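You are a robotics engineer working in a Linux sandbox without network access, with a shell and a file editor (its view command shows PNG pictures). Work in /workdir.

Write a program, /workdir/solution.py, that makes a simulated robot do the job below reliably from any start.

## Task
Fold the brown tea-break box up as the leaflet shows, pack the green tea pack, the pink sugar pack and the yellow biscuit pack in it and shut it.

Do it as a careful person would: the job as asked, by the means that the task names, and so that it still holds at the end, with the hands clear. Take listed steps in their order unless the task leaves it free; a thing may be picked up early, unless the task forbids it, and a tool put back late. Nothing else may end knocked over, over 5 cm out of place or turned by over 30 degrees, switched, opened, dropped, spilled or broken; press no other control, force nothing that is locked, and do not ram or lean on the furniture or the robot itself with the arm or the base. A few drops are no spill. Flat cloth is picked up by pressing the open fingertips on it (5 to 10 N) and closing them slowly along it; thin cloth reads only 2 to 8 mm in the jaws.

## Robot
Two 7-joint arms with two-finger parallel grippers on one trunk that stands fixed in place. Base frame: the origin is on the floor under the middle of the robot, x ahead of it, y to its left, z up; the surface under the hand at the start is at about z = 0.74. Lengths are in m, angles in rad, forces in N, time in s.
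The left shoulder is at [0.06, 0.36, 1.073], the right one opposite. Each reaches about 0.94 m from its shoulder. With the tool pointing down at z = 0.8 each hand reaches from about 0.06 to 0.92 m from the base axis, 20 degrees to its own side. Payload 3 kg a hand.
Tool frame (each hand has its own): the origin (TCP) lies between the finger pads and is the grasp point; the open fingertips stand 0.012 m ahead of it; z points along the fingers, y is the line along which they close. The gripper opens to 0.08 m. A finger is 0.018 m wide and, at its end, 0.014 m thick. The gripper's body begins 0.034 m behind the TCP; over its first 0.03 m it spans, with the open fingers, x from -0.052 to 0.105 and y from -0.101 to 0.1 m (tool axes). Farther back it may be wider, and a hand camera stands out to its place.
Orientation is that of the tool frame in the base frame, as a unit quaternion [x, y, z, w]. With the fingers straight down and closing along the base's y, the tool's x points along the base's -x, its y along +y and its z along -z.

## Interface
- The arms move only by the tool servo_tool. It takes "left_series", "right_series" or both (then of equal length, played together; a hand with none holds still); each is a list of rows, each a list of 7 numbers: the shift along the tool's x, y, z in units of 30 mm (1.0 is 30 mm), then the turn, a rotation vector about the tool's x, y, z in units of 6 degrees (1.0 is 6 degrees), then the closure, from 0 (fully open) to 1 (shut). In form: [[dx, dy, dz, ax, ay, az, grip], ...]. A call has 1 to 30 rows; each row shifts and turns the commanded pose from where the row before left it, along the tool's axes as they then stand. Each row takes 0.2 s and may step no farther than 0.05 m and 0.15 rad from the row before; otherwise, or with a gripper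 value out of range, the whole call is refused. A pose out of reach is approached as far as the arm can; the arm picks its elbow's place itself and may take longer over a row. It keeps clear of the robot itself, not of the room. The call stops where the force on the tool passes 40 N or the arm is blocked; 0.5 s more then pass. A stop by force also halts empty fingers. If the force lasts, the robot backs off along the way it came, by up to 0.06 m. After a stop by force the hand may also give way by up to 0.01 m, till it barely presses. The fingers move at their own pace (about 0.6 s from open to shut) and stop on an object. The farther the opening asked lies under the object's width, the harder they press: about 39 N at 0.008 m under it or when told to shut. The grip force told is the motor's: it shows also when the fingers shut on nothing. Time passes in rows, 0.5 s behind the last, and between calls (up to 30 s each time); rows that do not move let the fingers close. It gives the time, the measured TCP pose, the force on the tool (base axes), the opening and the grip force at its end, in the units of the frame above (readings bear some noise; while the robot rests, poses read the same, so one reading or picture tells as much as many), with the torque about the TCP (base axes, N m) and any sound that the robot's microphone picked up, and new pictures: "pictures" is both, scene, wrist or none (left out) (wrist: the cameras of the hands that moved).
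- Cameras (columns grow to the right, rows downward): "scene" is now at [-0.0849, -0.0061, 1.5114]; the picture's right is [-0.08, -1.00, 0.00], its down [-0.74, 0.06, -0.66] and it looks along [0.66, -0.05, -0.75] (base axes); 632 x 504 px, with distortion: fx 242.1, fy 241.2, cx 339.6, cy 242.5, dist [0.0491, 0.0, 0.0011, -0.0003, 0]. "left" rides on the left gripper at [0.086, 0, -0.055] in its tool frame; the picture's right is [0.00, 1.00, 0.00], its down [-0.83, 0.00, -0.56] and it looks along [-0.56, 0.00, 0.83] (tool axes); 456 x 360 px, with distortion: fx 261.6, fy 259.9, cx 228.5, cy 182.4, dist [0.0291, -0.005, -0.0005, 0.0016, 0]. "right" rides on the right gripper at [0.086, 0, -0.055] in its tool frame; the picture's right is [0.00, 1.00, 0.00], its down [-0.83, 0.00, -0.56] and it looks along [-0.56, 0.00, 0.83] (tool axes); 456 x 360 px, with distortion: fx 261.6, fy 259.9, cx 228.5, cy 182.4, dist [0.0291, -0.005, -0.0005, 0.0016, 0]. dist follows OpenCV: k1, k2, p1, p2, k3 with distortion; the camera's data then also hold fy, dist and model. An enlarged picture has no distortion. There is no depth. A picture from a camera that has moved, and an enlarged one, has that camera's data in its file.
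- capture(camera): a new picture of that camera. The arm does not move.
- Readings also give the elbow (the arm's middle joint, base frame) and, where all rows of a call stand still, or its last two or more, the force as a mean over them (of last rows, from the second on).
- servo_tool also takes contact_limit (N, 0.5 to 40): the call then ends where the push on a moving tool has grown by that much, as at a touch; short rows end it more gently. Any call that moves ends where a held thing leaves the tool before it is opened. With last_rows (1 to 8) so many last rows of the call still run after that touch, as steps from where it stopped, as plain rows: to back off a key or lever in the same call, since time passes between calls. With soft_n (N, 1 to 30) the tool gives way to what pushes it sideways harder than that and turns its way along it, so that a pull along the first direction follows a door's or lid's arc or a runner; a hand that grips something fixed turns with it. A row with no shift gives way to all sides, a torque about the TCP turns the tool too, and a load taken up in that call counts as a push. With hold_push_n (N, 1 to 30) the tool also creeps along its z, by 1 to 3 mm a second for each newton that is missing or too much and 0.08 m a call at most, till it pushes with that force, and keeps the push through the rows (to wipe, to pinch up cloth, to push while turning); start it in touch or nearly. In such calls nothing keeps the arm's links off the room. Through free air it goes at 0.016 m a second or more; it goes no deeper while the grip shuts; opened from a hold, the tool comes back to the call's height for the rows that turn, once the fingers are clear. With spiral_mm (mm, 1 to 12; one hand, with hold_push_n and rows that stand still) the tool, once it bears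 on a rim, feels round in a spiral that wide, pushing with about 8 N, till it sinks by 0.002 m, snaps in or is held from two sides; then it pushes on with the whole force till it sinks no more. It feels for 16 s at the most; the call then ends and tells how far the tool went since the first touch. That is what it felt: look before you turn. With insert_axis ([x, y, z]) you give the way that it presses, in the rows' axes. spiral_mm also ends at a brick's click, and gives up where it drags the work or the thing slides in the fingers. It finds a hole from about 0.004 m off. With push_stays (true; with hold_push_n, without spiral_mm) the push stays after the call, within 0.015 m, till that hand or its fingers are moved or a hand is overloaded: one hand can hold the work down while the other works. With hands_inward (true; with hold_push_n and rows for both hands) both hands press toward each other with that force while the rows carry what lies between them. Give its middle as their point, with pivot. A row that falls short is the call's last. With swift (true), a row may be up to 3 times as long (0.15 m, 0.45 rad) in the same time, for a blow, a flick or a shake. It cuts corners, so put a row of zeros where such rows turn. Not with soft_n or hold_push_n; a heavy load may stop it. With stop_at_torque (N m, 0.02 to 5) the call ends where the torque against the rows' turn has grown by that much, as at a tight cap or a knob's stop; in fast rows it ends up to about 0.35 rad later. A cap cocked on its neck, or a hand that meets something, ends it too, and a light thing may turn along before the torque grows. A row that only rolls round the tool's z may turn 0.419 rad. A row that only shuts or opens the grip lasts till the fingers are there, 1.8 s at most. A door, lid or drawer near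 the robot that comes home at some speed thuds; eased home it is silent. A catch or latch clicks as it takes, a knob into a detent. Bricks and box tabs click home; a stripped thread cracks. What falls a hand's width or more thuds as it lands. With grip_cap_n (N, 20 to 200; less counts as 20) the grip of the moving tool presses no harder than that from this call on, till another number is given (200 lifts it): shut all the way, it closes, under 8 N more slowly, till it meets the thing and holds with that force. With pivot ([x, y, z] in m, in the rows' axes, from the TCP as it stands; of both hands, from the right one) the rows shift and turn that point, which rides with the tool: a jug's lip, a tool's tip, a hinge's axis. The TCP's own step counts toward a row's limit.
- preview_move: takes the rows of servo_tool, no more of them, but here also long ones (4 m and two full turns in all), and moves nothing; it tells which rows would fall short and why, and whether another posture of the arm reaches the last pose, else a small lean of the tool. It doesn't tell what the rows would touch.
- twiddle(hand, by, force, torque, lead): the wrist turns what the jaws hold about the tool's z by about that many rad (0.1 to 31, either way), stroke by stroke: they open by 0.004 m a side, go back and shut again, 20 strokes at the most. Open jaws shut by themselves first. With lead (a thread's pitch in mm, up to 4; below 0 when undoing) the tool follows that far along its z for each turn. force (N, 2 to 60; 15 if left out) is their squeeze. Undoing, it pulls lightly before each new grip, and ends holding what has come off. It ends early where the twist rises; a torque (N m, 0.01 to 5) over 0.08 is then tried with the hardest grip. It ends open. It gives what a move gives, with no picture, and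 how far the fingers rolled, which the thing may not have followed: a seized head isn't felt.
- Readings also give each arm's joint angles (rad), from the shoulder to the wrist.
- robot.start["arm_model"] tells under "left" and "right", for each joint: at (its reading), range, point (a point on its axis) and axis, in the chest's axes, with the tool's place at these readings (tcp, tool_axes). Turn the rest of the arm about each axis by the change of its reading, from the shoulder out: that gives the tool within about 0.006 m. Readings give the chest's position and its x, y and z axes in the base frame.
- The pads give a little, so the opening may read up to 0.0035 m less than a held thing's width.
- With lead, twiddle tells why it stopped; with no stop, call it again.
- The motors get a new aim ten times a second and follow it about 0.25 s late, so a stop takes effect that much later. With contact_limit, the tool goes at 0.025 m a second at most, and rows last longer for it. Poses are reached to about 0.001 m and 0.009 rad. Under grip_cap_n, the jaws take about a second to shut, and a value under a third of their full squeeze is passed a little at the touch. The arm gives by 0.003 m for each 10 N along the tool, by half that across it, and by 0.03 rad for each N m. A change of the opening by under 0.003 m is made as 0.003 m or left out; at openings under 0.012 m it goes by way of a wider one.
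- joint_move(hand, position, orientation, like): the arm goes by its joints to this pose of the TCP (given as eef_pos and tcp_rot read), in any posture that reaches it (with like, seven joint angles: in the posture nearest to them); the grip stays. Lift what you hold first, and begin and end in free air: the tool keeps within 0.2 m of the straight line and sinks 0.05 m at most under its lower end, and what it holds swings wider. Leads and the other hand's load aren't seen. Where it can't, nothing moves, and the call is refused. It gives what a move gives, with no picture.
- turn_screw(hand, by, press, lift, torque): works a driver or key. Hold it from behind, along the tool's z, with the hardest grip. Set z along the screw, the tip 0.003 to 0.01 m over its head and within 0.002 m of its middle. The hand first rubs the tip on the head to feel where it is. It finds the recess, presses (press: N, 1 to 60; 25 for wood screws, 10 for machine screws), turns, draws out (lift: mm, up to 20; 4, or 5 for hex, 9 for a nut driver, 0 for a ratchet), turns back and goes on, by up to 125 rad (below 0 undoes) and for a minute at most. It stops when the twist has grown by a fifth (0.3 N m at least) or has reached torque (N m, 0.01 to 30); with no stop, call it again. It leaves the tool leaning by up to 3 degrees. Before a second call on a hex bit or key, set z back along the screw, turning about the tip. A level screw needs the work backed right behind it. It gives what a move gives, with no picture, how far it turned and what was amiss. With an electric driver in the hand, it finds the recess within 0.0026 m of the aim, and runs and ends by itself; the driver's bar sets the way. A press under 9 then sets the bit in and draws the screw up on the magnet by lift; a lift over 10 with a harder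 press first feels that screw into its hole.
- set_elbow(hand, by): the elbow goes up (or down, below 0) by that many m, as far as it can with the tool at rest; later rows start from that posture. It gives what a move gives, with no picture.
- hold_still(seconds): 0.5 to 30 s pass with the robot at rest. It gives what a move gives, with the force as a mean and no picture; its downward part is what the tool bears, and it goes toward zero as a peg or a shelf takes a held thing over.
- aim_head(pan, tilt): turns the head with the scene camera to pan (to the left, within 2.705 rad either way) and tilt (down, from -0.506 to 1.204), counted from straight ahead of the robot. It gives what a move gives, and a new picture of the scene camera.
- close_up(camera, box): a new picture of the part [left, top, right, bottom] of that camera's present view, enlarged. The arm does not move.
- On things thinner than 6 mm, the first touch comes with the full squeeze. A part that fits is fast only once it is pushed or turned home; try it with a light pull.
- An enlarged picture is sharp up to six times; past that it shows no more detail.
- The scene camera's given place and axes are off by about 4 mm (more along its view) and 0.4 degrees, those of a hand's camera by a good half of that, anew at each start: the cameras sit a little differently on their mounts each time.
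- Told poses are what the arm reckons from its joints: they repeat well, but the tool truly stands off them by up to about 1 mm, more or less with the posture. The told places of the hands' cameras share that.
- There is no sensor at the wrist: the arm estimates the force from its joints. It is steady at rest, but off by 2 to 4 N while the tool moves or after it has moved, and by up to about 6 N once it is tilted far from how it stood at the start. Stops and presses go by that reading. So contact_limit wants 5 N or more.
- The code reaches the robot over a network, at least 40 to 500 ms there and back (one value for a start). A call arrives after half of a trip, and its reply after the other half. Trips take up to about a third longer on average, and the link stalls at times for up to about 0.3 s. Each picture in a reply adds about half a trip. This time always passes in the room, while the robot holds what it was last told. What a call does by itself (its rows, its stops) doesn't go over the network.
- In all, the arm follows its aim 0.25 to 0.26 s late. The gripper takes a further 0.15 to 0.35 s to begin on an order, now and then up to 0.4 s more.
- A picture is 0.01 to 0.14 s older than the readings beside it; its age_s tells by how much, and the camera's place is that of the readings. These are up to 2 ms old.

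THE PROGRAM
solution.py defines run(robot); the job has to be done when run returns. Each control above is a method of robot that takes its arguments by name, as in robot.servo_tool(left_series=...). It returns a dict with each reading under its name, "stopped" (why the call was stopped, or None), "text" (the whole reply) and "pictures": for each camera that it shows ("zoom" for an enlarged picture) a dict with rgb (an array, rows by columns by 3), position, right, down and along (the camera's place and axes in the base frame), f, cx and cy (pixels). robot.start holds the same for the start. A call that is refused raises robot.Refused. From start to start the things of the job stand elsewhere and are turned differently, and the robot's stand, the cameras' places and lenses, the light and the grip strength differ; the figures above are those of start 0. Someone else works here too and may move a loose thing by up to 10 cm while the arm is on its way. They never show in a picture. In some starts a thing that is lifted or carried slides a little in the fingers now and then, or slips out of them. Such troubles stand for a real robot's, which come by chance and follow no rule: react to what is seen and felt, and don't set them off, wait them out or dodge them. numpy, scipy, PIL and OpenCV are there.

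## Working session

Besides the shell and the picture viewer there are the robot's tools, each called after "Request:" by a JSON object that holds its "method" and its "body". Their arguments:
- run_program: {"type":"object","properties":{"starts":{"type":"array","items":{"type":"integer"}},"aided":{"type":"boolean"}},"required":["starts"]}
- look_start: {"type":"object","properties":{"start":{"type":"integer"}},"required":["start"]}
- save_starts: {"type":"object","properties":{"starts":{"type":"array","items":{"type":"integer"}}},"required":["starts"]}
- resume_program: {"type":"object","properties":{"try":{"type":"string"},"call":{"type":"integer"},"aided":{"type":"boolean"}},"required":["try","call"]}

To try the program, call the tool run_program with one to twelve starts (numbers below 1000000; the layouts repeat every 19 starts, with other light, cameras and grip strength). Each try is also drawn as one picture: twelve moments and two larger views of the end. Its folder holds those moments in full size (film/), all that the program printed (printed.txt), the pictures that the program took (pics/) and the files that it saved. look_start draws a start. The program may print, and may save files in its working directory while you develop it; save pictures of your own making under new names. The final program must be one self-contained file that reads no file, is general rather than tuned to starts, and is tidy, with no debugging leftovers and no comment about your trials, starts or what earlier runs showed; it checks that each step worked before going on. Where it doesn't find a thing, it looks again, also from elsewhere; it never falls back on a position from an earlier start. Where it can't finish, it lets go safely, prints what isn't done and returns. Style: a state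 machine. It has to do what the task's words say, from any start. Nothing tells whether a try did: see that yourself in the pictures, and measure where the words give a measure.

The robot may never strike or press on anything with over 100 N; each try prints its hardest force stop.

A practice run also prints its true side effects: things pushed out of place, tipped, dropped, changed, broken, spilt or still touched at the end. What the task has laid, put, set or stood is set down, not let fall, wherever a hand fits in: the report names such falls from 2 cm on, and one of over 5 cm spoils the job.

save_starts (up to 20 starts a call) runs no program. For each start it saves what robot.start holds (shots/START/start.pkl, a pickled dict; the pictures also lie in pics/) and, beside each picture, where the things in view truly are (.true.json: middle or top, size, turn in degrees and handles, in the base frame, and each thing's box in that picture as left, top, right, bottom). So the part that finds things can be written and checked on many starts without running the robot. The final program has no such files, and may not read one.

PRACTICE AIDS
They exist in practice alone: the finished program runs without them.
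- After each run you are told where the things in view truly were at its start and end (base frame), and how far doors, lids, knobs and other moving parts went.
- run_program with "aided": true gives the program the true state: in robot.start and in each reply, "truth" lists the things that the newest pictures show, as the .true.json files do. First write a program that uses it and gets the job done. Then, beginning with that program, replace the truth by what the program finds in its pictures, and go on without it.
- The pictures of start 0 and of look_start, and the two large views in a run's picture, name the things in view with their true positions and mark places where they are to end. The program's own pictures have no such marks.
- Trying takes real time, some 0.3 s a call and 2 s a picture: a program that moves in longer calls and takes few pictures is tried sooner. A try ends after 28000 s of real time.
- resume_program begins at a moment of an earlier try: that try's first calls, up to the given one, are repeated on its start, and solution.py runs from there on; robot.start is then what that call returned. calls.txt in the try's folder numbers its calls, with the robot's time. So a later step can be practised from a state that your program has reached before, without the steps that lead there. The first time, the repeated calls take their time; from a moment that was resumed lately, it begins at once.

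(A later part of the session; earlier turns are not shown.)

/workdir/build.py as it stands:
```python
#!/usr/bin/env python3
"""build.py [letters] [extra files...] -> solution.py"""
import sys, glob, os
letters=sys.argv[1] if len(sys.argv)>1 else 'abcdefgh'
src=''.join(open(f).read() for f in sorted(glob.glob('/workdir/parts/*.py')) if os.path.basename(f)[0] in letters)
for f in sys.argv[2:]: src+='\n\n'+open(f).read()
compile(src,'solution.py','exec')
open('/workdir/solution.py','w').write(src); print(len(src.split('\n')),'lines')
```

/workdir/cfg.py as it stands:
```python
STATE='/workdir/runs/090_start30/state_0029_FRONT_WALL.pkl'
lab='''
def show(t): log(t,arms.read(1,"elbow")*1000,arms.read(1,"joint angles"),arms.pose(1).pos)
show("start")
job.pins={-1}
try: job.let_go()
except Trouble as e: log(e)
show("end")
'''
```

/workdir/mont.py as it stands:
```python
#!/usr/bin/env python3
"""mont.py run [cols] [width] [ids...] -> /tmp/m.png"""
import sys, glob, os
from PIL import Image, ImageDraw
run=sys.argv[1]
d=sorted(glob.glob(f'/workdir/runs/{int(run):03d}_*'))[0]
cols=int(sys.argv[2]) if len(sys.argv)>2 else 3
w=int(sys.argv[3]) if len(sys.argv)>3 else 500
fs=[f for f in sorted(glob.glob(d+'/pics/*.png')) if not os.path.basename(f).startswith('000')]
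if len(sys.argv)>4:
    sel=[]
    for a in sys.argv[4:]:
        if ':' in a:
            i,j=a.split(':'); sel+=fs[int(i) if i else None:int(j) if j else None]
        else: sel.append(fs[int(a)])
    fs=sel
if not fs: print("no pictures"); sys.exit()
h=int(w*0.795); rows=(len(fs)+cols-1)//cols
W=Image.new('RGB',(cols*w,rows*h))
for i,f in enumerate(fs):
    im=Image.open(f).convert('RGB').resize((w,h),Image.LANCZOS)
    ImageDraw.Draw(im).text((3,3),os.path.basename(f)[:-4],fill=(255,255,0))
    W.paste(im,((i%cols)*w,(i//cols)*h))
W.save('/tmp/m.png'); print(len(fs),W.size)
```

```bash
cd /workdir; cat parts/e_job.py
```

```text
# ------------------------------------------------------------------------------------ the job

class State(Enum):
    SURVEY = "find the blank and the packs"
    CLEAR_TABLE = "make room for folding"
    FRONT_WALL = "fold the front wall up"
    PLACE_BLANK = "turn the blank square"
    BACK_WALL = "fold the back wall up"
    EARS = "fold the four ears in"
    SIDE_WALLS = "roll the side walls over the ears till they click"
    PACK = "lay the three packs in the box"
    WINGS = "fold the lid's wings and tuck flap"
    SHUT = "shut the lid"
    DONE = "done"


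class Moved(Trouble):
    """A thing is no longer where it was seen."""


class Slipped(Trouble):
    """A thing slid in the fingers or out of them."""


MOUNT_SPREAD = {"scene": (4, 4, 6, 0.4, 0.4, 0.4), "left": (2.4,) * 3 + (0.24,) * 3,
                "right": (2.4,) * 3 + (0.24,) * 3}
# How each pack goes in, side by side: X on the way down and at the release, the hand's tilt toward X,
# and the fingertips' height at the pick and at the release.  The second one pushes the first home.
Slot = namedtuple("Slot", "down_x final_x tilt pick_z final_z")
SLOTS = {"pink": Slot(-42, -49, 12, 6, 17), "yellow": Slot(8, -14, 0, 9, 23), "green": Slot(45.5, 45.5, -7, 9, 28.5)}
CARRY_Z = 38
# A carried pack: the hand, how the pack sat in it at first, and the way back to where it lay.
Load = namedtuple("Load", "side name seat way_back")
# The angles of a side flap's outer wall, top and inner wall, from flat to locked.
ROLL_STAGES = [(0, 0, 0), (15, 0, 0), (30, 0, 0), (45, 10, 10), (50, 30, 35), (50, 50, 65), (65, 55, 70), (90, 81, 98)]


def any_of(crease, angles):
    """The choices for a crease that may stand at any of the angles."""
    return [{crease: angle} for angle in angles]


def flap_at(side, angles):
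    return {part(side, name): angle for name, angle in zip(("outer", "top", "inner"), angles)}


def lying(back=18):
    """The choices for a blank of which nothing but the front and the back wall may be up."""
    return any_of("base", range(0, 19, 3)), any_of("back", range(0, back + 1, 3)), any_of("front", range(0, 90, 8))


class Job:
    """What is known about the things, and one method for each state, which gives the next state."""

    def __init__(self, robot):
        self.arms = Arms(robot)
        self.eyes = Eyes(self.arms)
        self.shape, self.surround, self.far_limit, self.packs = None, None, None, {}
        self.grip, self.held_at, self.pins, self.load = None, None, set(), None
        self.locked, self.half_done = set(), []

    @property
    def box(self):
        return place_of(self.shape)

    @property
    def table(self):
        return self.shape["z"] if self.shape else TABLE_HEIGHT

    def work_place(self, y=0.0, room=215):
        """A place square to the robot that leaves this much room behind the base's middle."""
        return Place(min(530, self.far_limit - room), y, -90, self.table)

    def flat_place(self):
        return self.work_place(room=312)

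    # ---- looking

    def box_views(self, hands=(), margin=35):
        points = np.concatenate(panel_outlines(self.shape))
        shifts = margin * vec((1, 1, 0), (1, -1, 0), (-1, 1, 0), (-1, -1, 0))
        scene = self.eyes.close_up((points[:, None] + shifts).reshape(-1, 3))
        return [scene] + [self.eyes.from_hand(side) for side in hands]

    def fit(self, views, shape, unsure):
        free = {crease for crease in FLAT if shape[crease]} - ({"front", "back"} if self.locked else set())
        free -= {part(side, name) for side in self.locked for name in ("outer", "top", "inner", *EAR_STROKES)}
        for choices in unsure:
            shape = search_folds(views, shape, choices)
            free |= set(choices[0])
        return fit_box(views, shape, dict(x=8, y=8, yaw=3, **{crease: 1 + 4 * (crease in free) for crease in FLAT}))

    def look(self, hands=(), unsure=()):
        """Measure the box anew.  unsure: lists of choices for creases that may stand anyhow."""
        for lost in (False, True):
            views = self.box_views(hands, margin=130 if lost else 35)
            shape = search_box(views[0], self.shape, 120, 40) if lost else self.shape
            fit = self.fit(views, shape, [*self.half_done, *unsure])
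            found, sought = sum(fit.support.values())
            if found > 0.6 * sought and max(fit.doubt["x"], fit.doubt["y"], 2 * fit.doubt["yaw"]) < 2:
                self.shape = fit.shape
                return views
        raise Trouble("the box is not seen clearly")

    def confirm_box(self, hands):
        """With the hands poised over the box, make sure that it has not been moved meanwhile."""
        before = self.box
        self.look(hands)
        if np.linalg.norm(self.box.origin - before.origin) > 5 or abs(wrap(self.box.yaw - before.yaw)) > 2:
            raise Moved("the box was moved")
        return self.box

    def locate(self, name):
        """Find a pack on the table: where it was, anywhere, and at last with the hands' cameras."""
        def views():
            if name in self.packs:
                yield self.eyes.around(self.packs[name].origin, 180)
            self.park()
            yield self.eyes.whole_table()
            for x, roll in ((420, 0), (600, 0), (600, 120)):
                self.arms.move({side: [Pose(vec(x, -side * 300, self.table + 290),
                                            turn(EZ, side * roll) @ DOWN, OPEN)] for side in HAND})
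                yield from map(self.eyes.from_hand, HAND)

        for view in views():
            if place := find_pack(view, name, self.table):
                self.packs[name] = place
                return place
        raise Trouble(f"the {name} pack is not found")

    # ---- holding and letting go

    def park(self, *sides):
        """Take the hands up and out of the way, outward first so that they pass clear of the box."""
        sides = [side for side in sides or HAND if not self.arms.in_posture(side, PARKED_JOINTS[side])]
        paths, middle = {}, self.shape["y"] if self.shape else 0
        for side in sides:
            aim = self.arms.aim[side]
            x, y, z = aim.pos
            outside = vec(max(x, 420), -side * max(-side * y, 220 - side * middle), max(z, self.table + 140))
            paths[side] = [upright(side, aim)._replace(pos=outside)]
        with suppress(Stopped):
            self.arms.move(paths)
        for side in sides:
            home = partial(self.arms.take_posture, side, parked(side, self.table), PARKED_JOINTS[side])
            try:
                home()
            except Stopped:  # reaching forward draws the elbow in
                self.arms.go(side, Pose(vec(600, -side * 260, self.table + 270), DOWN, OPEN))
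                home()

    def pin(self, side, pose_at, top, force):
        """Press with the fingertips on something whose top is at a height."""
        self.pins.add(side)
        self.arms.go(side, pose_at(top + 13))
        self.arms.go(side, pose_at(top + 3.5), speed=40)
        before = self.arms.force(side)[2]
        self.arms.go(side, pose_at(top).pushing(force), speed=12)
        share = (before - self.arms.force(side)[2]) / force[2]
        if share < 0.25:
            raise Trouble("the fingertips do not bear on the card")
        if share < 0.85:
            self.arms.go(side, pose_at(top).pushing(force * (1.95 - share)), speed=12)

    def unpin(self, side, height=70):
        aim = self.arms.aim[side].lasting(1)
        self.arms.go(side, aim.raised(12), speed=25)
        self.arms.go(side, aim.raised(height))
        self.pins.discard(side)

    def catch_edge(self, side, edge):
        """Get a pad under the front edge of the pinned blank; gives the pad's angle, bite, lean and depth."""
        arms, base = self.arms, self.shape["base"] + self.shape["back"]
        ahead, height = sum(length * vec(cos(angle), sin(angle)) for length, angle in (
            (BASE_DEPTH, base), (FRONT_REACH - BASE_DEPTH, base + self.shape["front"])))
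        if height > 10:
            angle, bite = heading(ahead, height), FRONT_REACH + 0.5 - np.hypot(ahead, height)
            lean = np.clip(height / 1.5, 8, 20)
            depth = min(height - 1.5 - 14 * sin(lean), 20)
            arms.go(side, edge(angle + 3, bite - 15, lean), edge(angle, bite - 11, lean, depth), speed=80)
            arms.go(side, edge(angle, bite, lean, depth), speed=30)
            return angle, bite, lean, depth
        def flat(angle, bite):
            return edge(angle, bite, *EDGE_WALK[0][1:])

        def push():
            """The pad's push along the card, less what the table's friction may add to it."""
            force = arms.force(side) - idle
            return force @ self.box.way(0, -cos(angle), sin(angle)) - 0.6 * max(force[2], 0) * (not angle)

        for _ in range(3):
            arms.go(side, flat(0, -6).raised(14))
            arms.go(side, flat(0, -6).raised(4), speed=40)
            idle, angle = arms.force(side), 0
            with suppress(Stopped):
                arms.go(side, flat(0, -6).raised(-0.3), speed=6)
            for bite in np.arange(1.5, 8, 0.9):
                arms.go(side, flat(0, bite), speed=12)
                if push() > 7:
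                    break
            arms.go(side, flat(-0.7, bite), speed=12)
            for angle, lean, depth, corner, rock in EDGE_WALK:
                arms.go(side, edge(angle, bite, lean, depth, corner, rock), speed=20, spin=20)
                bite += np.clip((8 - push()) / 4, -0.7, 1.5)
            if push() > 3:
                return angle, bite - 1, lean, depth
            arms.go(side, edge(angle, -10, lean), speed=60)
        raise Trouble("the front edge slips off the pad")

    def holding(self, angle=None, gap=0):
        return on_front_wall(self.held_at, self.grip, angle or self.shape["front"], gap)

    def take_front(self, grip):
        """Grip the front wall; closing, the jaws draw it upright and the crease slides under them."""
        def hand(gap):
            return on_front_wall(self.box, grip, self.shape["front"] + base, gap, base, hand=90)

        side, base = grip.side, self.shape["base"]
        over = hand(50).backed(50)
        way = [aside(self.box, side, -115), over.moved(self.box.way(0, -56))] if self.locked else [over.raised(60)]
        self.arms.arrive({side: way + [over]})
        box = self.confirm_box([side])
        self.arms.go(side, hand(50), speed=80)
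        self.grip, self.held_at = grip, box
        self.arms.go(side, hand(0).lasting(6))
        x, y, z = box.world((0, box.local(hand(0).pos)[1] + 59, 0))
        self.held_at = Place(x, y, box.yaw, z)
        self.shape.update(x=x, y=y, front=90, base=0, back=base + self.shape["back"])
        self.arms.go(side, self.holding().raised(3), speed=60)
        self.seat()

    def drag(self, places):
        """Slide the box over the table by its front wall, and set it down."""
        side = self.grip.side
        self.arms.go(side, *(on_front_wall(place, self.grip, 90).raised(1) for place in places),
                     speed=90, spin=22)
        self.held_at = place = places[-1]
        self.shape.update(x=place.origin[0], y=place.origin[1], yaw=wrap(place.yaw), front=90)
        self.seat()

    def seat(self):
        """Lower the gripped wall till the base bears on the table; that tells where it is gripped."""
        side = self.grip.side
        touched = self.arms.gap(side) > 1.2 and self.arms.feel(side, self.holding().raised(-16), 6)
        if not touched or self.arms.gap(side) > 7:
            raise Trouble("the front wall is not between the fingers")
        self.grip = self.grip._replace(reach=self.held_at.local(self.arms.pose(side).pos)[2] - CARD / 2)

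    def release_front(self):
        side, box = self.grip.side, self.held_at
        self.arms.go(side, self.holding(), speed=30, loose=True)
        free = self.holding(gap=40).lasting(4)
        over = free.backed(50).lasting(1)
        way = [over.moved(box.way(0, -56)), aside(box, side, -115)] if self.locked else [over.raised(60)]
        self.grip = None
        self.arms.go(side, free, over, *way, loose=True)
        if not self.locked:
            self.shape["front"] = min(self.shape["front"], 72)

    def hold_box(self, side, y, x=68, lean=10):
        """With one hand, bring the box to the work place and hold it down there by its front wall."""
        if self.grip and self.grip.side == side:
            return
        if self.grip:
            self.release_front()
        self.park()
        self.look(unsure=[] if self.locked else [any_of("front", range(45, 95, 5))])
        grip, goal = Grip(side, side * x, side, lean), self.work_place(y)
        self.take_front(grip)
        self.drag(drag_places(self.held_at, goal))
        self.shape["front"] = 90 if self.locked else 80
        self.arms.go(side, self.holding(), self.holding().pushing(-22 * EZ), speed=15)

    def roll_flap(self, side):
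        """Tilt the box for a fingertip to get under a flap's end; swing the flap up and over the ears."""
        arms, box, wall = self.arms, self.box, 90 if self.locked else 80

        def finger(x, z):
            return inner_finger(box, side, (side * x, -30, z), 42, 14)

        def on_ear(y, z):
            return inner_finger(box, side, (side * 108, y, z), 0, 0, lean=25)

        if not self.locked:
            arms.go(side, on_ear(10, 90))
            arms.go(side, on_ear(20, 62), on_ear(18, 50), on_ear(20, 62), speed=35)
            arms.go(side, on_ear(10, 90), abreast(box, side))
        arms.arrive({side: [finger(244, 70), finger(244, 22)]})
        arms.move({side: [finger(244, 4)], -side: [self.holding(wall + 3).raised(22)]}, speed=50)
        idle, x = arms.force(side), 238.5
        while x > 233.5:
            x -= 1.3
            arms.go(side, finger(x, 4), speed=20)
            if (arms.force(side) - idle) @ box.way(side, 0) > 3.8:
                break
        arms.move({side: [finger(x - 1, 4), finger(x - 2.5, 4)],
                   -side: [self.holding(wall + 2).raised(11), self.holding(wall).raised(4),
                           self.holding(wall).pushing(-15 * EZ).lasting(4)]}, speed=30)
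        arms.go(side, finger(x - 6, 14), finger(x - 13, 30), finger(205, 56), finger(180, 82), finger(150, 98),
                finger(125, 104), speed=55)
        self.shape["front"] = 90
        arms.move({side: [finger(116, 105), finger(110, 106)],
                   -side: [self.holding((wall + 90) / 2), self.holding().pushing(-15 * EZ)]}, speed=50)
        arms.go(side, *(finger(102 + 38 * cos(a), 68 + 38 * sin(a)) for a in (90, 105, 120, 135)), speed=60)
        arms.go(side, *(over_wall(box, side, *point) for point in ((100, 90, 42), (86, 84, 42), (87, 76, 50))),
                speed=35)

    def right_flap(self, side, outer):
        """Push a flap that is rolled but has sprung back upright, with the jaws astride it."""
        jaws, x = partial(over_wall, self.box, side), 73 + 63 * cos(outer)
        self.arms.go(side, jaws(x, 110, OPEN), jaws(x, 35, OPEN), speed=80)
< truncated lines 314-480 >
...("the arms cannot both reach the blank")
        side = grip.side
        arms.arrive({hand: [pose] for hand, pose in lifting_stages(box, grip, pin)[0].items()})
        box = self.confirm_box(HAND)
        edge = partial(at_front_edge, box, grip)
        self.pin(-side, lambda z: on_back_wall(box, pin, z), CARD, box.way(0, -pin.lean / 8, -28))
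        angle, bite, lean, depth = self.catch_edge(side, edge)
        arms.go(side, *(edge(a, bite, b, depth) for a, b in np.linspace((angle, lean), (30, 22), 5)), speed=50)
        arms.go(side, edge(34, bite, 22, (depth + 25) / 2), edge(39, bite, 22, 25), speed=30)
        arms.go(side, *(edge(39, bite, 22, 25, gap=gap) for gap in range(72, -1, -8)),
                edge(39, bite + 3, 22, 25, gap=0).lasting(3))
        if arms.gap(side) < 1.2:
            raise Trouble("the front wall is not between the fingers")
        self.grip, self.held_at = grip._replace(reach=50), box
        arms.wait(4)
        self.unpin(-side)
        self.park(-side)
        arms.go(side, *(on_front_wall(box, self.grip, angle, base=base)
                        for base, angle in ((30, 72), (23, 80), (15, 88), (4, 90))), speed=80)
        self.shape.update(front=90, base=0, back=12)
        self.seat()
        arms.go(side, *map(self.holding, (100, 110, 120)), speed=80, spin=23)
        arms.wait(7)
        arms.go(side, *map(self.holding, (105, 90, 75)), speed=100)
        self.shape["front"] = 75
        self.release_front()
        self.park()
        self.shape.update(front=66, base=12, back=0)
        self.look(unsure=lying())
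        if self.shape["front"] < 45:
            raise Trouble("the front wall does not stay up")
        return State.PLACE_BLANK

    def place_blank(self):
        """Slide the blank square in front of the robot, with new grips where one will not do."""
        self.look(unsure=lying())
        box, goal = self.box, self.flat_place()
        if abs(wrap(box.yaw - goal.yaw)) < 5 and np.linalg.norm(box.origin - goal.origin) < 30:
            return State.BACK_WALL
        places = drag_places(box, goal, self.far_limit - 15, self.shape)
        for grip, count in dragging_options(places):
            stages = [on_front_wall(box, grip, 90).raised(75)]
            stages += [on_front_wall(place, grip, 90) for place in [box] + places[:count][::-3][::-1]]
            if self.arms.can_follow([{grip.side: pose} for pose in stages]):
                self.take_front(grip)
                self.drag(places[1:count])
                self.release_front()
                self.park()
                return State.PLACE_BLANK
        raise Trouble("no hand can turn the blank")

    def back_wall(self):
        """Hold a flap down, swing the lid up and press the back wall far over the base.

        The swing is slow, so that the crease yields before its spring can turn the blank.
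        """
        self.look(unsure=lying(back=108))
        arms, box, start = self.arms, self.box, self.shape["base"] + self.shape["back"]
        if start > 85:
            return State.EARS
        start = start if start < 30 else min(start - 6, 65)
        arms.arrive({-1: [on_flap(box, -1, 70)], 1: [behind_lid(box, 1, start, -14).raised(110)]})
        box = self.confirm_box(HAND)
        self.pin(-1, lambda z: on_flap(box, -1, z), CARD, -30 * EZ)

        def lid(angle, bite=3):
            return behind_lid(box, 1, angle, bite, under=12 * (angle < 65))

        arms.go(1, lid(start, -14), speed=120)
        arms.go(1, lid(start), speed=30)
        arms.go(1, *map(lid, np.linspace(start, max(start, 40), 4)), speed=60)
        arms.go(1, *(lid(angle) for angle in range(50, 141, 10) if angle > start), speed=15)
        arms.go(1, on_back(box, 1, 140, 145, 118), on_back(box, 1, 140, 140), on_back(box, 1, 138, 55), speed=40)
        for angle in (146, 152, 158, 163, 167, 171, 175):
            arms.go(1, on_back(box, 1, angle, 55), speed=25)
            if arms.force(1)[2] > 24:
                break
        arms.wait(12)
        arms.go(1, on_back(box, 1, 138, 55), on_back(box, 1, 135, 140), on_back(box, 1, 135, 145, 118), speed=60)
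        arms.go(1, *map(lid, range(130, 69, -10)), speed=120)
        arms.go(1, lid(70).moved(box.way(45, 25)), upright(1, lid(70)).moved(box.way(130, 25)))
        self.unpin(-1, 110)
        self.park()
        self.shape.update({"base": 0, "back": 97, "lid": 2, "left back ear": -35, "right back ear": -35, "right wing": 5})
        self.look(unsure=[any_of("back", range(10, 110, 4)), any_of("front", range(45, 80, 5))])
        if self.shape["back"] < 85:
            raise Trouble("the back wall does not stay up")
        return State.EARS

    def ears(self):
        """One hand holds the box; a finger of the other sweeps the ears of its side inward."""
        sides = [side for side in (1, -1) if min(self.shape[part(side, ear)] for ear in EAR_STROKES) < 70]
        if not sides:
            return State.SIDE_WALLS
        arms, side = self.arms, sides[0]
        self.hold_box(-side, 50 * side)
        self.look([-side])
        box = self.box
        if self.shape[part(side, "back ear")] < -8:
            arms.go(side, behind_ear(box, side, 108, 110, 215), behind_ear(box, side, 108, 45, 140))
            arms.go(side, behind_ear(box, side, 106), behind_ear(box, side, 42), speed=80)
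            arms.wait(4)
            arms.go(side, behind_ear(box, side, 65), behind_ear(box, side, 65, 45, 175), speed=100)
            arms.go(side, aside(box, side))
            self.shape[part(side, "back ear")] = 10
        arms.go(side, abreast(box, side))
        for ear, wall in (("front ear", self.shape["front"]), ("back ear", 90)):
            if self.shape[part(side, ear)] < 70:
                stroke = ear_stroke(box, side, ear, wall)
                arms.arrive({side: stroke[:1]})
                arms.go(side, *stroke[1:], speed=80, spin=29)
                arms.wait(5)
                arms.go(side, *stroke[-2:-6:-1], stroke[-5].moved(box.way(side * 50, -10, 50)), speed=150)
                self.shape[part(side, ear)] = 89
        self.shape["back"] = 87
        arms.go(side, abreast(box, side))
        self.look(HAND, unsure=[any_of(part(side, ear), range(-40, 101, 10)) for ear in EAR_STROKES])
        if min(self.shape[part(side, ear)] for ear in EAR_STROKES) < 70:
            raise Trouble(f"an ear at the {HAND[side]} does not stay in")
        return State.EARS

    def side_walls(self):
        """Roll a side flap over the ears and lock it; with both done, bring the box to the middle."""
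        sides = [side for side in (-1, 1) if side not in self.locked]
        if not sides:
            if self.grip:
                self.park(-self.grip.side)
                self.drag(drag_places(self.held_at, self.work_place()))
                self.release_front()
            return State.PACK
        arms, side = self.arms, sides[0]
        if self.half_done:
            self.look()
        outer, top, inner = (self.shape[crease] for crease in flap_at(side, ROLL_STAGES[0]))
        if outer < 80 or inner < 85:
            self.hold_box(-side, 50 * side)
            arms.go(side, abreast(self.box, side))
            self.look(HAND)
            self.half_done = [[flap_at(side, angles) for angles in ROLL_STAGES]]
            arms.sounds.clear()
            if top + inner < 60:
                self.roll_flap(side)
            else:
                self.right_flap(side, outer)
            self.lock_wall(side)
        self.half_done = []
        self.locked.add(side)
        self.shape.update(flap_at(side, ROLL_STAGES[-1]), **{part(side, ear): 90 for ear in EAR_STROKES}, back=89)
        return State.SIDE_WALLS

    def pack(self):
        """Lay the packs side by side on the base, clear of the walls where the lid's flaps go."""
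        self.park()
        view = self.look()[0]
        names = [name for name in SLOTS if not pack_in_box(view, name, self.box)]
        if not names:
            return State.WINGS
        arms, name = self.arms, names[0]
        slot, (length, width, _) = SLOTS[name], PACKS[name]
        side = self.pick(name, slot.pick_z)
        box = self.box

        def carrying(x, y, z, tilt=slot.tilt, gap=gentle_gap(name)):
            return box.pose((x, y - 8, z), leaning(EX, tilt), -EY, gap)

        lane, aim = carrying(side * 268, -15, CARRY_Z, 0), arms.aim[side]
        outside = vec(aim.pos[0], -side * max(-side * aim.pos[1], -side * lane.pos[1]), aim.pos[2])
        self.carry(aim._replace(pos=outside), aim._replace(pos=lane.pos), lane, speed=180)
        self.look([side])
        box = self.box
        self.carry(carrying(side * 240, -15, 100, 0), carrying(slot.down_x, 0, 100))
        forward, down, pitch = self.slip()
        if abs(forward) > 12 or abs(down) > 6 or abs(pitch) > 8:
            raise Slipped(f"the {name} pack slid in the fingers")
        y, z = min(8, 56.5 - length / 2) + forward, slot.final_z + max(down, 0)
        arms.go(side, carrying(slot.down_x, forward, 85))
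        if not arms.feel(side, carrying(slot.down_x, forward, z), 8):
            arms.feel(side, carrying(slot.final_x, y, z), 8)
        elif arms.pose(side).pos[2] > self.table + 65:
            raise Slipped(f"the {name} pack came down on the rim")
        free = arms.aim[side].opened(width + 5, 5)
        self.load = None
        arms.go(side, free, free.backed(70).lasting(1), carrying(0, -10, 100, 0, OPEN),
                carrying(side * 300, -40, 150, 0, OPEN), loose=True)
        return State.PACK

    def wings(self):
        """Sweep each wing forward and pinch it against the lid; crease the tuck flap a little."""
        sides = [side for side in (-1, 1) if self.shape[part(side, "wing")] < 65]
        if not sides:
            return State.SHUT
        arms, side = self.arms, sides[0]
        first = len(sides) == 2
        self.hold_box(-side, 0, *((68, 10) if first else (30, 3)))
        arms.go(side, aside(self.box, side))
        self.look(HAND)
        box = self.box

        def wing(x, y, gap, z=136):
            return at_wing(box, side, x, y, gap, z)

        arms.arrive({side: [wing(190, -20, OPEN, 170), wing(185, 88, OPEN, 170), wing(132, 88, OPEN)]})
        arms.go(side, wing(132, 62, OPEN), wing(127, 42, OPEN), wing(114, 27, 64), wing(98, 22, 45), speed=80)
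        arms.go(side, wing(72, 24, 45), *(wing(72, 62 - gap, gap) for gap in (36, 32, 28, 24)),
                wing(72, 42, 20).lasting(4), speed=60)
        arms.wait(6)
        arms.go(side, wing(74, 30, 36).lasting(3), wing(125, 28, 36), wing(190, 0, 36, 170), speed=120, loose=True)
        self.shape[part(side, "wing")] = 82
        if first:
            def tuck(lid, slant, gap=0):
                return over_lid(box, side, on_tuck(lid, slant, 40, 0), slant, gap, 45, lean=10)

            over = tuck(90, 0, 40).raised(45)
            arms.arrive({side: [over.moved(box.way(side * 130, 0)), over]})
            arms.go(side, tuck(90, 0, 40), tuck(90, 0).lasting(6), speed=100)
            arms.go(side, tuck(96, 10), tuck(103, 21), tuck(110, 32), speed=80, spin=23)
            arms.wait(3)
            arms.go(side, tuck(100, 28), tuck(90, 24), tuck(85, 26), speed=80, spin=23)
            over = tuck(85, 26, 30).backed(45)
            arms.go(side, tuck(85, 26, 30).lasting(3), over, over.moved(box.way(side * 130, 0)), loose=True)
            self.shape["tuck"] = 21
        arms.go(side, aside(box, side))
        self.look(HAND, unsure=[any_of(part(side, "wing"), range(0, 101, 10))])
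        if self.shape[part(side, "wing")] < 65:
            raise Trouble(f"the {HAND[side]} wing does not stay folded")
        return State.WINGS

    def shut(self):
        """Bend the tuck flap under, carry the lid down so that the flap goes in, and press it shut."""
        arms = self.arms
        if self.grip:
            self.release_front()
        self.park()
        self.look()
        box = self.box

        def palm(y, z):
            return over_lid(box, 1, (y, z + 6.5), 0, OPEN, 72, lean=20, spot=(0, -34))

        def on_flap(y, z, gap):
            return over_lid(box, 1, (y, z), -38, gap, 35, spot=(-1, 12))

        def closing(lid, y, z):
            return astride(box, 1, (y, z), on_lid(lid, 55))

        arms.arrive({-1: [on_rim(box, -1, 125, 150, -110), on_rim(box, -1, 95, y=-75)]})
        box = self.confirm_box([-1])
        self.pin(-1, lambda z: on_rim(box, -1, z), 63.5, -20 * EZ)
        arms.arrive({1: [palm(20, 295).moved(box.way(140, 0)), palm(52, 295), palm(52, 250)]})
        arms.go(1, palm(56, 222), palm(66, 203), palm(80, 186), palm(90, 175), speed=45)
        arms.wait(4)
        arms.go(1, palm(66, 186), palm(30, 196), palm(10, 208), palm(14, 212), palm(22, 265), speed=80)
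        arms.go(1, on_flap(36, 222, 74))
        arms.go(1, on_flap(36, 200, 74), on_flap(32, 186, 74), on_flap(22, 174, 70), on_flap(16, 164, 66),
                pinching_lid(box, 1, 86).lasting(4), pinching_lid(box, 1, 79), pinching_lid(box, 1, 72),
                speed=40, loose=True)
        arms.go(-1, on_rim(box, -1, 68), speed=20)
        arms.go(-1, on_rim(box, -1, 85, y=-80), on_rim(box, -1, 125, 250, -70))
        self.pins.clear()
        arms.go(1, *(pinching_lid(box, 1, lid).raised(-1) for lid in (64, 56, 48, 40, 32)),
                speed=50, spin=17, loose=True)
        arms.go(1, closing(26, -46, 72), closing(21, -48, 71), closing(16, -53, 72).lasting(2),
                closing(13, -60, 76).lasting(2), closing(10, -70, 80).lasting(2), closing(3, -72, 79),
                speed=20, spin=17, loose=True)
        arms.go(1, closing(-4, -72, 74), speed=10, loose=True)
        arms.wait(8)
        arms.go(1, closing(12, -72, 90), speed=20, loose=True)
        arms.go(1, closing(12, -72, 90).raised(80))
        self.park()
        arms.move({side: [peering(box, side)] for side in HAND})
        self.shape.update({"lid": 91, "tuck": 90, "left wing": 90, "right wing": 90})
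        self.look(HAND, unsure=[any_of("lid", range(0, 95, 5))])
        self.park()
        if self.shape["lid"] < 86:
            raise Trouble("the lid does not stay shut")
        return State.DONE

    def step(self, state):
        return getattr(self, state.name.lower())()


def run(robot):
    job, state, setbacks = Job(robot), State.SURVEY, Counter()
    while state is not State.DONE:
        try:
            state = job.step(state)
        except (Trouble, robot.Refused) as trouble:
            print(f"Trying to {state.value}: {trouble}.")
            setbacks[state] += 0.5 if isinstance(trouble, (Moved, Slipped)) else 1
            for _ in range(3):
                with suppress(Trouble, robot.Refused):
                    job.let_go()
                    break
            if setbacks[state] > 4:
                states = list(State)
                print("Not done:", "; ".join(left.value for left in states[states.index(state):-1]))
                return
```

```bash
cd /workdir; sed -n 310,484p parts/e_job.py
```

```text
    def right_flap(self, side, outer):
        """Push a flap that is rolled but has sprung back upright, with the jaws astride it."""
        jaws, x = partial(over_wall, self.box, side), 73 + 63 * cos(outer)
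        self.arms.go(side, jaws(x, 110, OPEN), jaws(x, 35, OPEN), speed=80)
        self.arms.go(-side, self.holding(90).pushing(-15 * EZ), speed=30)
        self.shape["front"] = 90
        self.arms.go(side, jaws(min(x, 85), 45, OPEN), jaws(70, 56, OPEN), jaws(87, 56, 50).lasting(5), speed=35)

    def lock_wall(self, side):
        """Squeeze the two walls together; in a light grip, stroke them down till the tabs click.

        The hand rises as it squeezes, so that the tabs do not drag on the base.  A press on the
        wall's top sends them fully home.
        """
        arms, jaws = self.arms, partial(over_wall, self.box, side)
        arms.go(side, jaws(87, 24, 50), speed=35)
        for _ in range(4):
            with suppress(Stopped):
                arms.go(side, jaws(89, 22, 34).lasting(3), jaws(93, 24, 26).lasting(2), jaws(96, 26, 18).lasting(2),
                        jaws(100, 27.5, 0).lasting(6))
                arms.go(side, jaws(100, 27.5, 6).lasting(4), loose=True)
                for z in (22, 19, 17, 15.5, 14, 13):
                    if not arms.heard("click") and arms.force(side)[2] < 31:
                        arms.go(side, jaws(100, z, 6), speed=12)
            arms.go(side, jaws(100, 24, 6), speed=30, loose=True)
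            if arms.heard("click"):
                break
        arms.go(side, jaws(100, 24, 30).lasting(4), jaws(100, 85, 30), loose=True)
        if not arms.heard("click"):
            raise Trouble(f"the {HAND[side]} wall's tabs did not click")
        with suppress(Stopped):
            arms.go(side, jaws(100, 80, 0).lasting(4), jaws(100, 70, 0), speed=40)
            arms.go(side, jaws(100, 65.5, 0).pushing(-15 * EZ), speed=8)
        arms.go(side, jaws(100, 90, 0), abreast(self.box, side))

    def pick(self, name, z):
        """Grip a pack across its width and lift it; gives the hand."""
        place, gap = self.locate(name), gentle_gap(name)
        side = 1 if place.origin[1] < 0 else -1
        self.park(side)
        hover = pack_grip(side, place, 65, OPEN)
        self.arms.arrive({side: [hover.raised(175), hover]})
        seen = find_pack(self.eyes.from_hand(side), name, self.table, place.origin, 200)
        if not seen or np.linalg.norm(seen.origin - place.origin) > 12 or abs(wrap(seen.yaw - place.yaw, 0, 180)) > 8:
            raise Moved(f"the {name} pack was moved")
        self.packs[name] = seen
        self.arms.go(side, pack_grip(side, seen, 32, OPEN), speed=120)
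        if self.arms.feel(side, pack_grip(side, seen, z, OPEN), 10):
            raise Moved(f"the fingers came down on the {name} pack")
        self.arms.go(side, pack_grip(side, seen, z, gap).lasting(6))
        self.load = Load(side, name, np.zeros(3), [])
        self.load = self.load._replace(seat=self.slip())
        self.carry(pack_grip(side, seen, CARRY_Z, gap), speed=100)
        return side

    def loaded(self):
        return 1.5 < self.arms.gap(self.load.side) - gentle_gap(self.load.name) < 8

    def slip(self):
        """How far the carried pack has slid along the tool's x and z, and how far it has pitched."""
        side, name, seat, _ = self.load
        if not self.loaded():
            raise Slipped(f"the {name} pack is not in the fingers")
        return pack_in_hand(self.eyes.from_hand(side), name, self.arms.pose(side)) - seat

    def carry(self, *waypoints, **options):
        side, name, _, way_back = self.load
        self.arms.arrive({side: waypoints}, loose=True, **options)
        if not self.loaded():
            raise Slipped(f"the {name} pack slipped out of the fingers")
        way_back += waypoints

    def set_down(self):
        """Lower the carried pack till it bears on the table, and let it go."""
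        side, arms = self.load.side, self.arms
        aim = arms.aim[side].lasting(1)
        if self.loaded():
            with suppress(Stopped):
                arms.go(side, aim.raised(self.table + 14 - aim.pos[2]), speed=20, contact_limit=6)
        free = arms.aim[side].opened(min(arms.gap(side) + 14, OPEN))
        self.load = None
        arms.go(side, free, free.backed(70).lasting(1), loose=True)

    def let_go(self):
        """Release whatever the hands hold or press, and take them clear."""
        if self.load:
            if self.loaded():
                self.arms.go(self.load.side, *self.load.way_back[::-1] or [self.arms.aim[self.load.side]], loose=True)
            self.set_down()
        for side in HAND:
            if side not in self.pins and not (self.grip and self.grip.side == side):
                aim = self.arms.aim[side].lasting(1)
                if aim.pos[2] < self.table + 235:
                    free, (x, y, z) = aim.opened(max(aim.gap, 30)), -90 * aim.rot[:, 2]
                    with suppress(Stopped):
                        self.arms.go(side, free, free.moved(vec(max(x, 0), y, z)).lasting(1), speed=90, loose=True)
                self.park(side)
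        for side in list(self.pins):
            self.unpin(side)
        if self.grip:
            self.release_front()
        self.park()

    # ---- the states

    def survey(self):
        """Find the blank, and learn from several views of it how the cameras sit."""
        self.park()
        table = self.eyes.whole_table()
        x, y = brownest_spot(table, TABLE_HEIGHT)
        shape = search_box(table, dict(FLAT, x=x - 50, y=y, z=TABLE_HEIGHT, yaw=-90), 70, 180)
        shape = fit_box([table], shape, dict(x=20, y=20, yaw=8)).shape
        middle = place_of(shape).world((0, 60, 0))
        views = [self.eyes.around(middle, 270)]
        for ahead, roll in ((-40, 0), (40, 170)):
            self.arms.move({side: [Pose(middle + (ahead, -side * 180, 170), turn(EZ, side * roll) @ DOWN, OPEN)]
                            for side in HAND})
            views += map(self.eyes.from_hand, HAND)
        self.park()
        table = self.eyes.whole_table()
        for free in (dict(z=10), {}):
            for mount in self.eyes.mounts.values():
                mount[:] = 0
            fit = fit_box(views + [table], shape, dict(x=20, y=20, yaw=3, **free), MOUNT_SPREAD,
                          reaches=(20, 14, 8, 4, 2.5, 2.5))
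            if abs(fit.shape["z"] - TABLE_HEIGHT) > 7:
                break
        found, sought = sum(fit.support.values())
        if found < 0.88 * sought:
            raise Moved("the views of the blank do not agree")
        self.shape = fit.shape
        self.packs = {name: find_pack(table, name, self.table) or self.locate(name) for name in PACKS}
        things = panel_outlines(self.shape) + [pack_corners(*pack) for pack in self.packs.items()]
        self.surround = surroundings(table, self.table, things)
        behind = self.surround.taken[:, abs(Room.YS) < 140].any(axis=1) & (Room.XS > middle[0] + 100)
        self.far_limit = Room.XS[behind].min(initial=Room.XS[-1])
        return State.CLEAR_TABLE

    def clear_table(self):
        """Move aside the packs that lie where the blank or the fingers will pass."""
        places = drag_places(self.box, self.flat_place(), self.far_limit - 15, self.shape)
        places += [self.work_place(y, room) for y in (-50, 50) for room in (215, 312)]
        outlines = []
        for index, place in enumerate(places):
            upright = {"back": 90} if index >= len(places) - 4 else {}
            outlines += panel_outlines(dict(self.shape, x=place.origin[0], y=place.origin[1], yaw=place.yaw, **upright))
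        outlines.append(self.work_place().world([(x, y, 0) for x in (-270, 270) for y in (-60, 0)]))
        passage = Room(outlines)
        for name, place in self.packs.items():
            if passage.clearance(pack_points(name, place)) > 8:
                continue
            others = Room([pack_corners(*pack) for pack in self.packs.items() if pack[0] != name])
            if spot := parking_spot(name, place, passage, others, self.surround):
                side = self.pick(name, 6)
                self.carry(pack_grip(side, spot, CARRY_Z, gentle_gap(name)), speed=150)
                self.set_down()
                self.packs[name] = spot
                self.arms.go(side, self.arms.aim[side].raised(100))
                self.park(side)
        return State.FRONT_WALL

    def front_wall(self):
        """Raise the base by the front edge, grip the front wall and bring it down upright."""
        self.look(unsure=lying())
        if self.shape["front"] > 45:
            return State.PLACE_BLANK
        arms, box = self.arms, self.box
        ways = (way for way in lifting_options(box)[:8] if arms.can_follow(lifting_stages(box, *way)))
        grip, pin = next(ways, (None, None))
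        if not grip:
            raise Trouble("the arms cannot both reach the blank")
        side = grip.side
        arms.arrive({hand: [pose] for hand, pose in lifting_stages(box, grip, pin)[0].items()})
        box = self.confirm_box(HAND)
        edge = partial(at_front_edge, box, grip)
```

```bash
cd /workdir; cat devtail.py; cat sum.sh last.sh; cat mm.py
```

```text
# ---------------------------------------------------------------- development only
import pickle, glob, time, traceback, sys, os
np.set_printoptions(precision=1, suppress=True, linewidth=200)
CFG=dict(STOP=None,RETRY=0,VERBOSE=0,FROM=[],AT=None)
exec(open('/workdir/cfg.py').read(),CFG)
_log=open('log.txt','w')
def log(*a): print(*a,file=_log,flush=True)
NAMES={'front wall':'front','back wall':'back','lid':'lid','tuck flap':'tuck'}
for _s in ('left','right'):
    NAMES.update({f'{_s} outer wall':f'{_s} outer',f'{_s} inner wall':f'{_s} inner',f'{_s} wall top':f'{_s} top',f'{_s} lid wing':f'{_s} wing',f'{_s} back ear':f'{_s} back ear',f'{_s} front ear':f'{_s} front ear'})
def short(n): return ''.join({'left':'l','right':'r','front':'F','back':'B','ear':'e','outer':'O','inner':'I','top':'T','lid':'L','base':'b','wing':'w','tuck':'K'}[w] for w in n.split())
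def true_shape(T):
    out={}; ts={t['name'][20:]:t for t in T if 'tea-break' in t['name']}
    for k,t in ts.items():
        if k in NAMES: out[NAMES[k]]=t['now']
    if '' in ts:
        b=ts['']; out.update(x=b['centre'][0]*1000,y=b['centre'][1]*1000,yaw=b['yaw'],tilt=b['tilt'],base=b['tilt'])
        if 'back' in out: out['back']-=b['tilt']
        ey=vec(-sin(b['yaw']),cos(b['yaw']),0)
        for wall,sg in (('back',1),('front',-1)):
            for sd in ('left','right'):
                k=f'{sd} {wall} ear'
                if wall not in out and k in ts:
                    ax=np.array(ts[k]['axis'])*(1 if k[0]=='l' else -1)*sg; out[wall]=heading(ax@ey*sg,ax[2])-(b['tilt'] if wall=='front' else 0)
    for t in T:
        if t['name'].endswith(' pack'): out[t['name'].split()[0]]=(t['centre'][0]*1000,t['centre'][1]*1000,t['centre'][2]*1000,t['yaw'],t.get('tilt',0))
    return out
class Spy:
    def __init__(s,robot,n0=0): s.r=robot; s.start=robot.start; s.Refused=robot.Refused; s.n=n0; s.truth={}; s.pics=[]; s.t=robot.start['t']; s.job=None; s.ey=0; s.fmax=0
    def __getattr__(s,name):
        def f(**k):
            r=getattr(s.r,name)(**k); s.n+=1; s.t=r.get('t',s.t)
            if name in('servo_tool','joint_move','set_elbow','hold_still'):
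                pickle.dump((s.n,name,k,{a:r[a] for a in r if a.split('_')[-1] in('joint angles','pos','rot','elbow','stopped','t')}),_trace); _trace.flush()
            if r.get('pictures'):
                T=true_shape(r.get('truth',[])); s.truth.update(T); s.pics.append((s.n,k.get('camera'),T))
            if name=='preview_move' and 'fall short' in r['text']: log('   preview:',r['text'].replace('\n',' ').replace(' hand would fall short','')[:170])
            if name=='joint_move' and CFG['VERBOSE']: log(f'   [{s.n}] elbow',k['hand'],fm(r[k['hand']+'_elbow'],2),f"t={r['t']:.1f}")
            if r.get('heard'): log(f'   [{s.n}] heard',r['heard'])
            if r.get('stopped') and not k.get('contact_limit'): log(f'   [{s.n}] stopped',r['stopped'][:110])
            if 'right_elbow' in r:
                s.ey=min(s.ey,r['right_elbow'][1]); s.fmax=max(s.fmax,*(np.linalg.norm(r[h+'_wrist_force']) for h in HAND.values()))
                if name=='servo_tool' and s.job and s.job.shape:
                    B=s.job.box; line=f'   [{s.n}] L{sys._getframe(2).f_lineno if 0 else where()}'
                    for h in HAND.values():
                        if h+'_series' in k:
                            R=Rotation.from_quat(r[h+'_tcp_rot']).as_matrix(); tip=B.local(np.array(r[h+'_eef_pos'])*1000+R[:,2]*12)
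                            line+=f" {h[0]}({tip[0]:.1f},{tip[1]:.1f},{tip[2]:.1f}) F{fm(B.axes.T@r[h+'_wrist_force'])} g{r[h+'_finger_gap']*1000:.1f} j{r[h+'_joint angles'][3]:.1f},{r[h+'_joint angles'][4]:.1f},{r[h+'_joint angles'][5]:.1f},{r[h+'_joint angles'][6]:.1f} e{r[h+'_elbow'][1]:.2f}"
                    print(line,file=_moves,flush=True)
            return r
        return f
_moves=open('moves.txt','w'); _trace=open('trace.pkl','wb')
def where():
    return '>'.join(f'{f.name}:{f.lineno}' for f in traceback.extract_stack() if hasattr(Job,f.name) and f.name not in('step','<lambda>') and f.filename==__file__ and f.lineno<TAIL)
TAIL=where.__code__.co_firstlineno-60
def fm(v,k=0): return '('+','.join(f'{x:.{k}f}' for x in v)+')'
class P(pickle.Pickler):
    def persistent_id(s,o):
        if isinstance(o,Spy): return 'robot'
        if isinstance(o,type) and globals().get(o.__name__) is o and o.__module__==Job.__module__: return o.__name__
class U(pickle.Unpickler):
    def persistent_load(s,p): return s.spy if p=='robot' else globals()[p]
_fit=Job.fit; LOOKS=[]
def fit(self,views,shape,unsure):
    spy=self.arms.robot; f=_fit(self,views,shape,unsure); pics=spy.pics[-len(views):]; T={}
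    for p in pics: T.update(p[2])
    LOOKS.append(dict(where=where(),pics=[p[:2] for p in pics],balls=[v.balls for v in views],prior=dict(shape),unsure=unsure,fit=dict(f.shape),truth=T,mounts={k:v.copy() for k,v in self.eyes.mounts.items()}))
    pickle.dump(LOOKS,open('looks.pkl','wb'))
    fo,so=sum(f.support.values()); S=f.shape
    e=f"err{fm((S['x']-T['x'],S['y']-T['y'],wrap(S['yaw']-T['yaw'])),1)}" if 'x' in T else ''
    log(f"  [{spy.n}] look {fo:.0f}/{so:.0f} d{f.doubt['x']:.1f},{f.doubt['y']:.1f},{f.doubt['yaw']:.1f} {fm((S['x'],S['y'],S['yaw']))} {e}",
        *[f"{short(k)}={S[k]:.0f}"+(f"/{T[k]:.0f}" if k in T else '') for k in FLAT if (abs(S[k])>2.5 or abs(T.get(k,0))>2.5) and not (k.split()[0] in [HAND[s] for s in self.locked] and k[-4:]!='wing')],
        *[f"{n[0]}{fm(self.box.local(T[n][:3]))}/{wrap(T[n][3]-S['yaw']-90,0,180):.0f}/{T[n][4]}" for n in PACKS if n in T and len(self.locked)==2 and abs(self.box.local(T[n][:3])[0])<150])
    return f
Job.fit=fit
_slip=Job.slip
def slip(self):
    s=_slip(self); log('   slip',self.load.name,fm(s,1)); return s
Job.slip=slip
def film(job,after,cams=None):
    go=Arms.move
    def move(self,paths,*a,**k):
        try: go(self,paths,*a,**k)
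        finally:
            spy=self.robot
            if any(a in where() for a in after):
                for c in cams or [HAND[s] for s in paths]:
                    if c=='scene': job.box_views()
                    else: spy.capture(camera=c)
                T=spy.truth; log('   film',where(),*[f'{short(k)}={T[k]:.0f}' for k in FLAT if abs(T.get(k,0))>1.5],fm([T.get(k,0) for k in('x','y','yaw')],1))
    Arms.move=move
def run(robot):
    spy=Spy(robot); state=State.SURVEY; setbacks=Counter()
    if robot.start['t']>0:
        def t_of(f): return pickle.load(open(f,'rb'))
        fns=[f for r_ in CFG['FROM'] for f in glob.glob(f"/workdir/runs/{r_}/state_*.pkl") if abs(t_of(f)-robot.start['t'])<0.02]
        fn=CFG.get('STATE') or max(fns,key=os.path.getmtime)
        u=U(open(fn,'rb')); u.spy=spy; t=u.load()
        spy.n,state,job=u.load(); job.arms.reading=robot.start; log('resumed',fn)
        if CFG['AT']: state=State[CFG['AT']]
    else: job=Job(spy)
    spy.job=job; t0=time.time()
    if 'hook' in CFG: CFG['hook'](globals(),job)
    if 'lab' in CFG:
        for s in HAND: job.arms.aim[s]=job.arms.pose(s)
        exec(CFG['lab'],dict(globals(),job=job,self=job,arms=job.arms,spy=spy)); return
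    while state is not State.DONE:
        log(f'[{spy.n}] t={spy.t:.0f} {state.name} (elbow {spy.ey:.2f}, Fmax {spy.fmax:.0f})'); spy.ey=spy.fmax=0
        with open(f'state_{spy.n:04d}_{state.name}.pkl','wb') as f: p=P(f); p.dump(spy.t); p.dump((spy.n,state,job))
        if state.name==CFG['STOP']: break
        try:
            before=state; state=job.step(state)
            if before is State.SURVEY:
                T=spy.truth; S=job.shape; log('  far',job.far_limit,'z',S['z'],*job.eyes.mounts.values(),*[f"{n[0]}{fm(p.origin[:2])}"+(fm(p.origin[:2]-T[n][:2]) if n in T else '') for n,p in job.packs.items()])
        except (Trouble,robot.Refused) as e:
            tb=[f for f in traceback.extract_tb(e.__traceback__) if f.lineno<TAIL and hasattr(Job,f.name)]
            log(f'  [{spy.n}] TROUBLE',type(e).__name__,str(e)[:150],'@',*[f'{f.name}:{f.lineno}' for f in tb]); setbacks[state]+=1
            if job.shape:
                job.box_views(HAND); T=spy.truth; log('    truth',*[f'{short(k)}={T[k]:.0f}' for k in FLAT if abs(T.get(k,0))>2.5],fm([T.get(k,0) for k in('x','y','yaw','tilt')]))
            if setbacks[state]>CFG['RETRY']+2*isinstance(e,(Moved,Slipped)): break
            for _ in range(3):
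                try: job.let_go(); break
                except (Trouble,robot.Refused) as e2: log('   let_go failed',str(e2)[:100],[f'{f.name}:{f.lineno}' for f in traceback.extract_tb(e2.__traceback__) if hasattr(Job,f.name)])
    log(f'[{spy.n}] t={spy.t:.0f} END {state.name} real {time.time()-t0:.0f} (elbow {spy.ey:.2f}, Fmax {spy.fmax:.0f})')
#!/bin/bash
# sum.sh run : troubles and ends
for d in /workdir/runs/$1_*; do echo "== $(basename $d)"; grep -h "TROUBLE\|END\|stopped\|  truth" $d/log.txt | cut -c1-${2:-190}; grep -h . $d/printed.txt | head -5 | cut -c1-150; done
#!/bin/bash
# last.sh [cols width ids...]: log of the newest run, and a montage
d=$(ls -d /workdir/runs/* | tail -1); echo $d; cat $d/log.txt; n=$(basename $d | cut -c1-3)
if [ -n "$1" ]; then python3 /workdir/mont.py $((10#$n)) "$@"; fi
#!/usr/bin/env python3
"""mm.py rundir cols width name-prefixes... -> /tmp/m.png"""
import sys, glob, os
from PIL import Image, ImageDraw
d=sorted(glob.glob(f'/workdir/runs/{sys.argv[1]}*'))[0]
cols,w=int(sys.argv[2]),int(sys.argv[3])
fs=[]
for a in sys.argv[4:]:
    fs+=sorted(glob.glob(f'{d}/{a}*.png')) if '/' in a else sorted(glob.glob(f'{d}/pics/{a}*.png'))
h=int(w*0.795); rows=(len(fs)+cols-1)//cols
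W=Image.new('RGB',(cols*w,rows*h))
for i,f in enumerate(fs):
    im=Image.open(f).convert('RGB').resize((w,h),Image.LANCZOS)
    ImageDraw.Draw(im).text((3,3),os.path.basename(f)[:-4],fill=(255,255,0))
    W.paste(im,((i%cols)*w,(i//cols)*h))
W.save('/tmp/m.png'); print(len(fs),W.size)
```

```bash
cd /workdir; printf 'RETRY=2\nFROM=[]\n' > cfg.py; ./build.py abcde devtail.py; ls runs | tail -5; df -h /workdir | tail -1; du -sh runs
```

```text
1891 lines
090_start34
090_start37
091_start30
092_start30
093_start30
/dev/vda        252G  5.7G   76G   7% /
4.2G	runs
```

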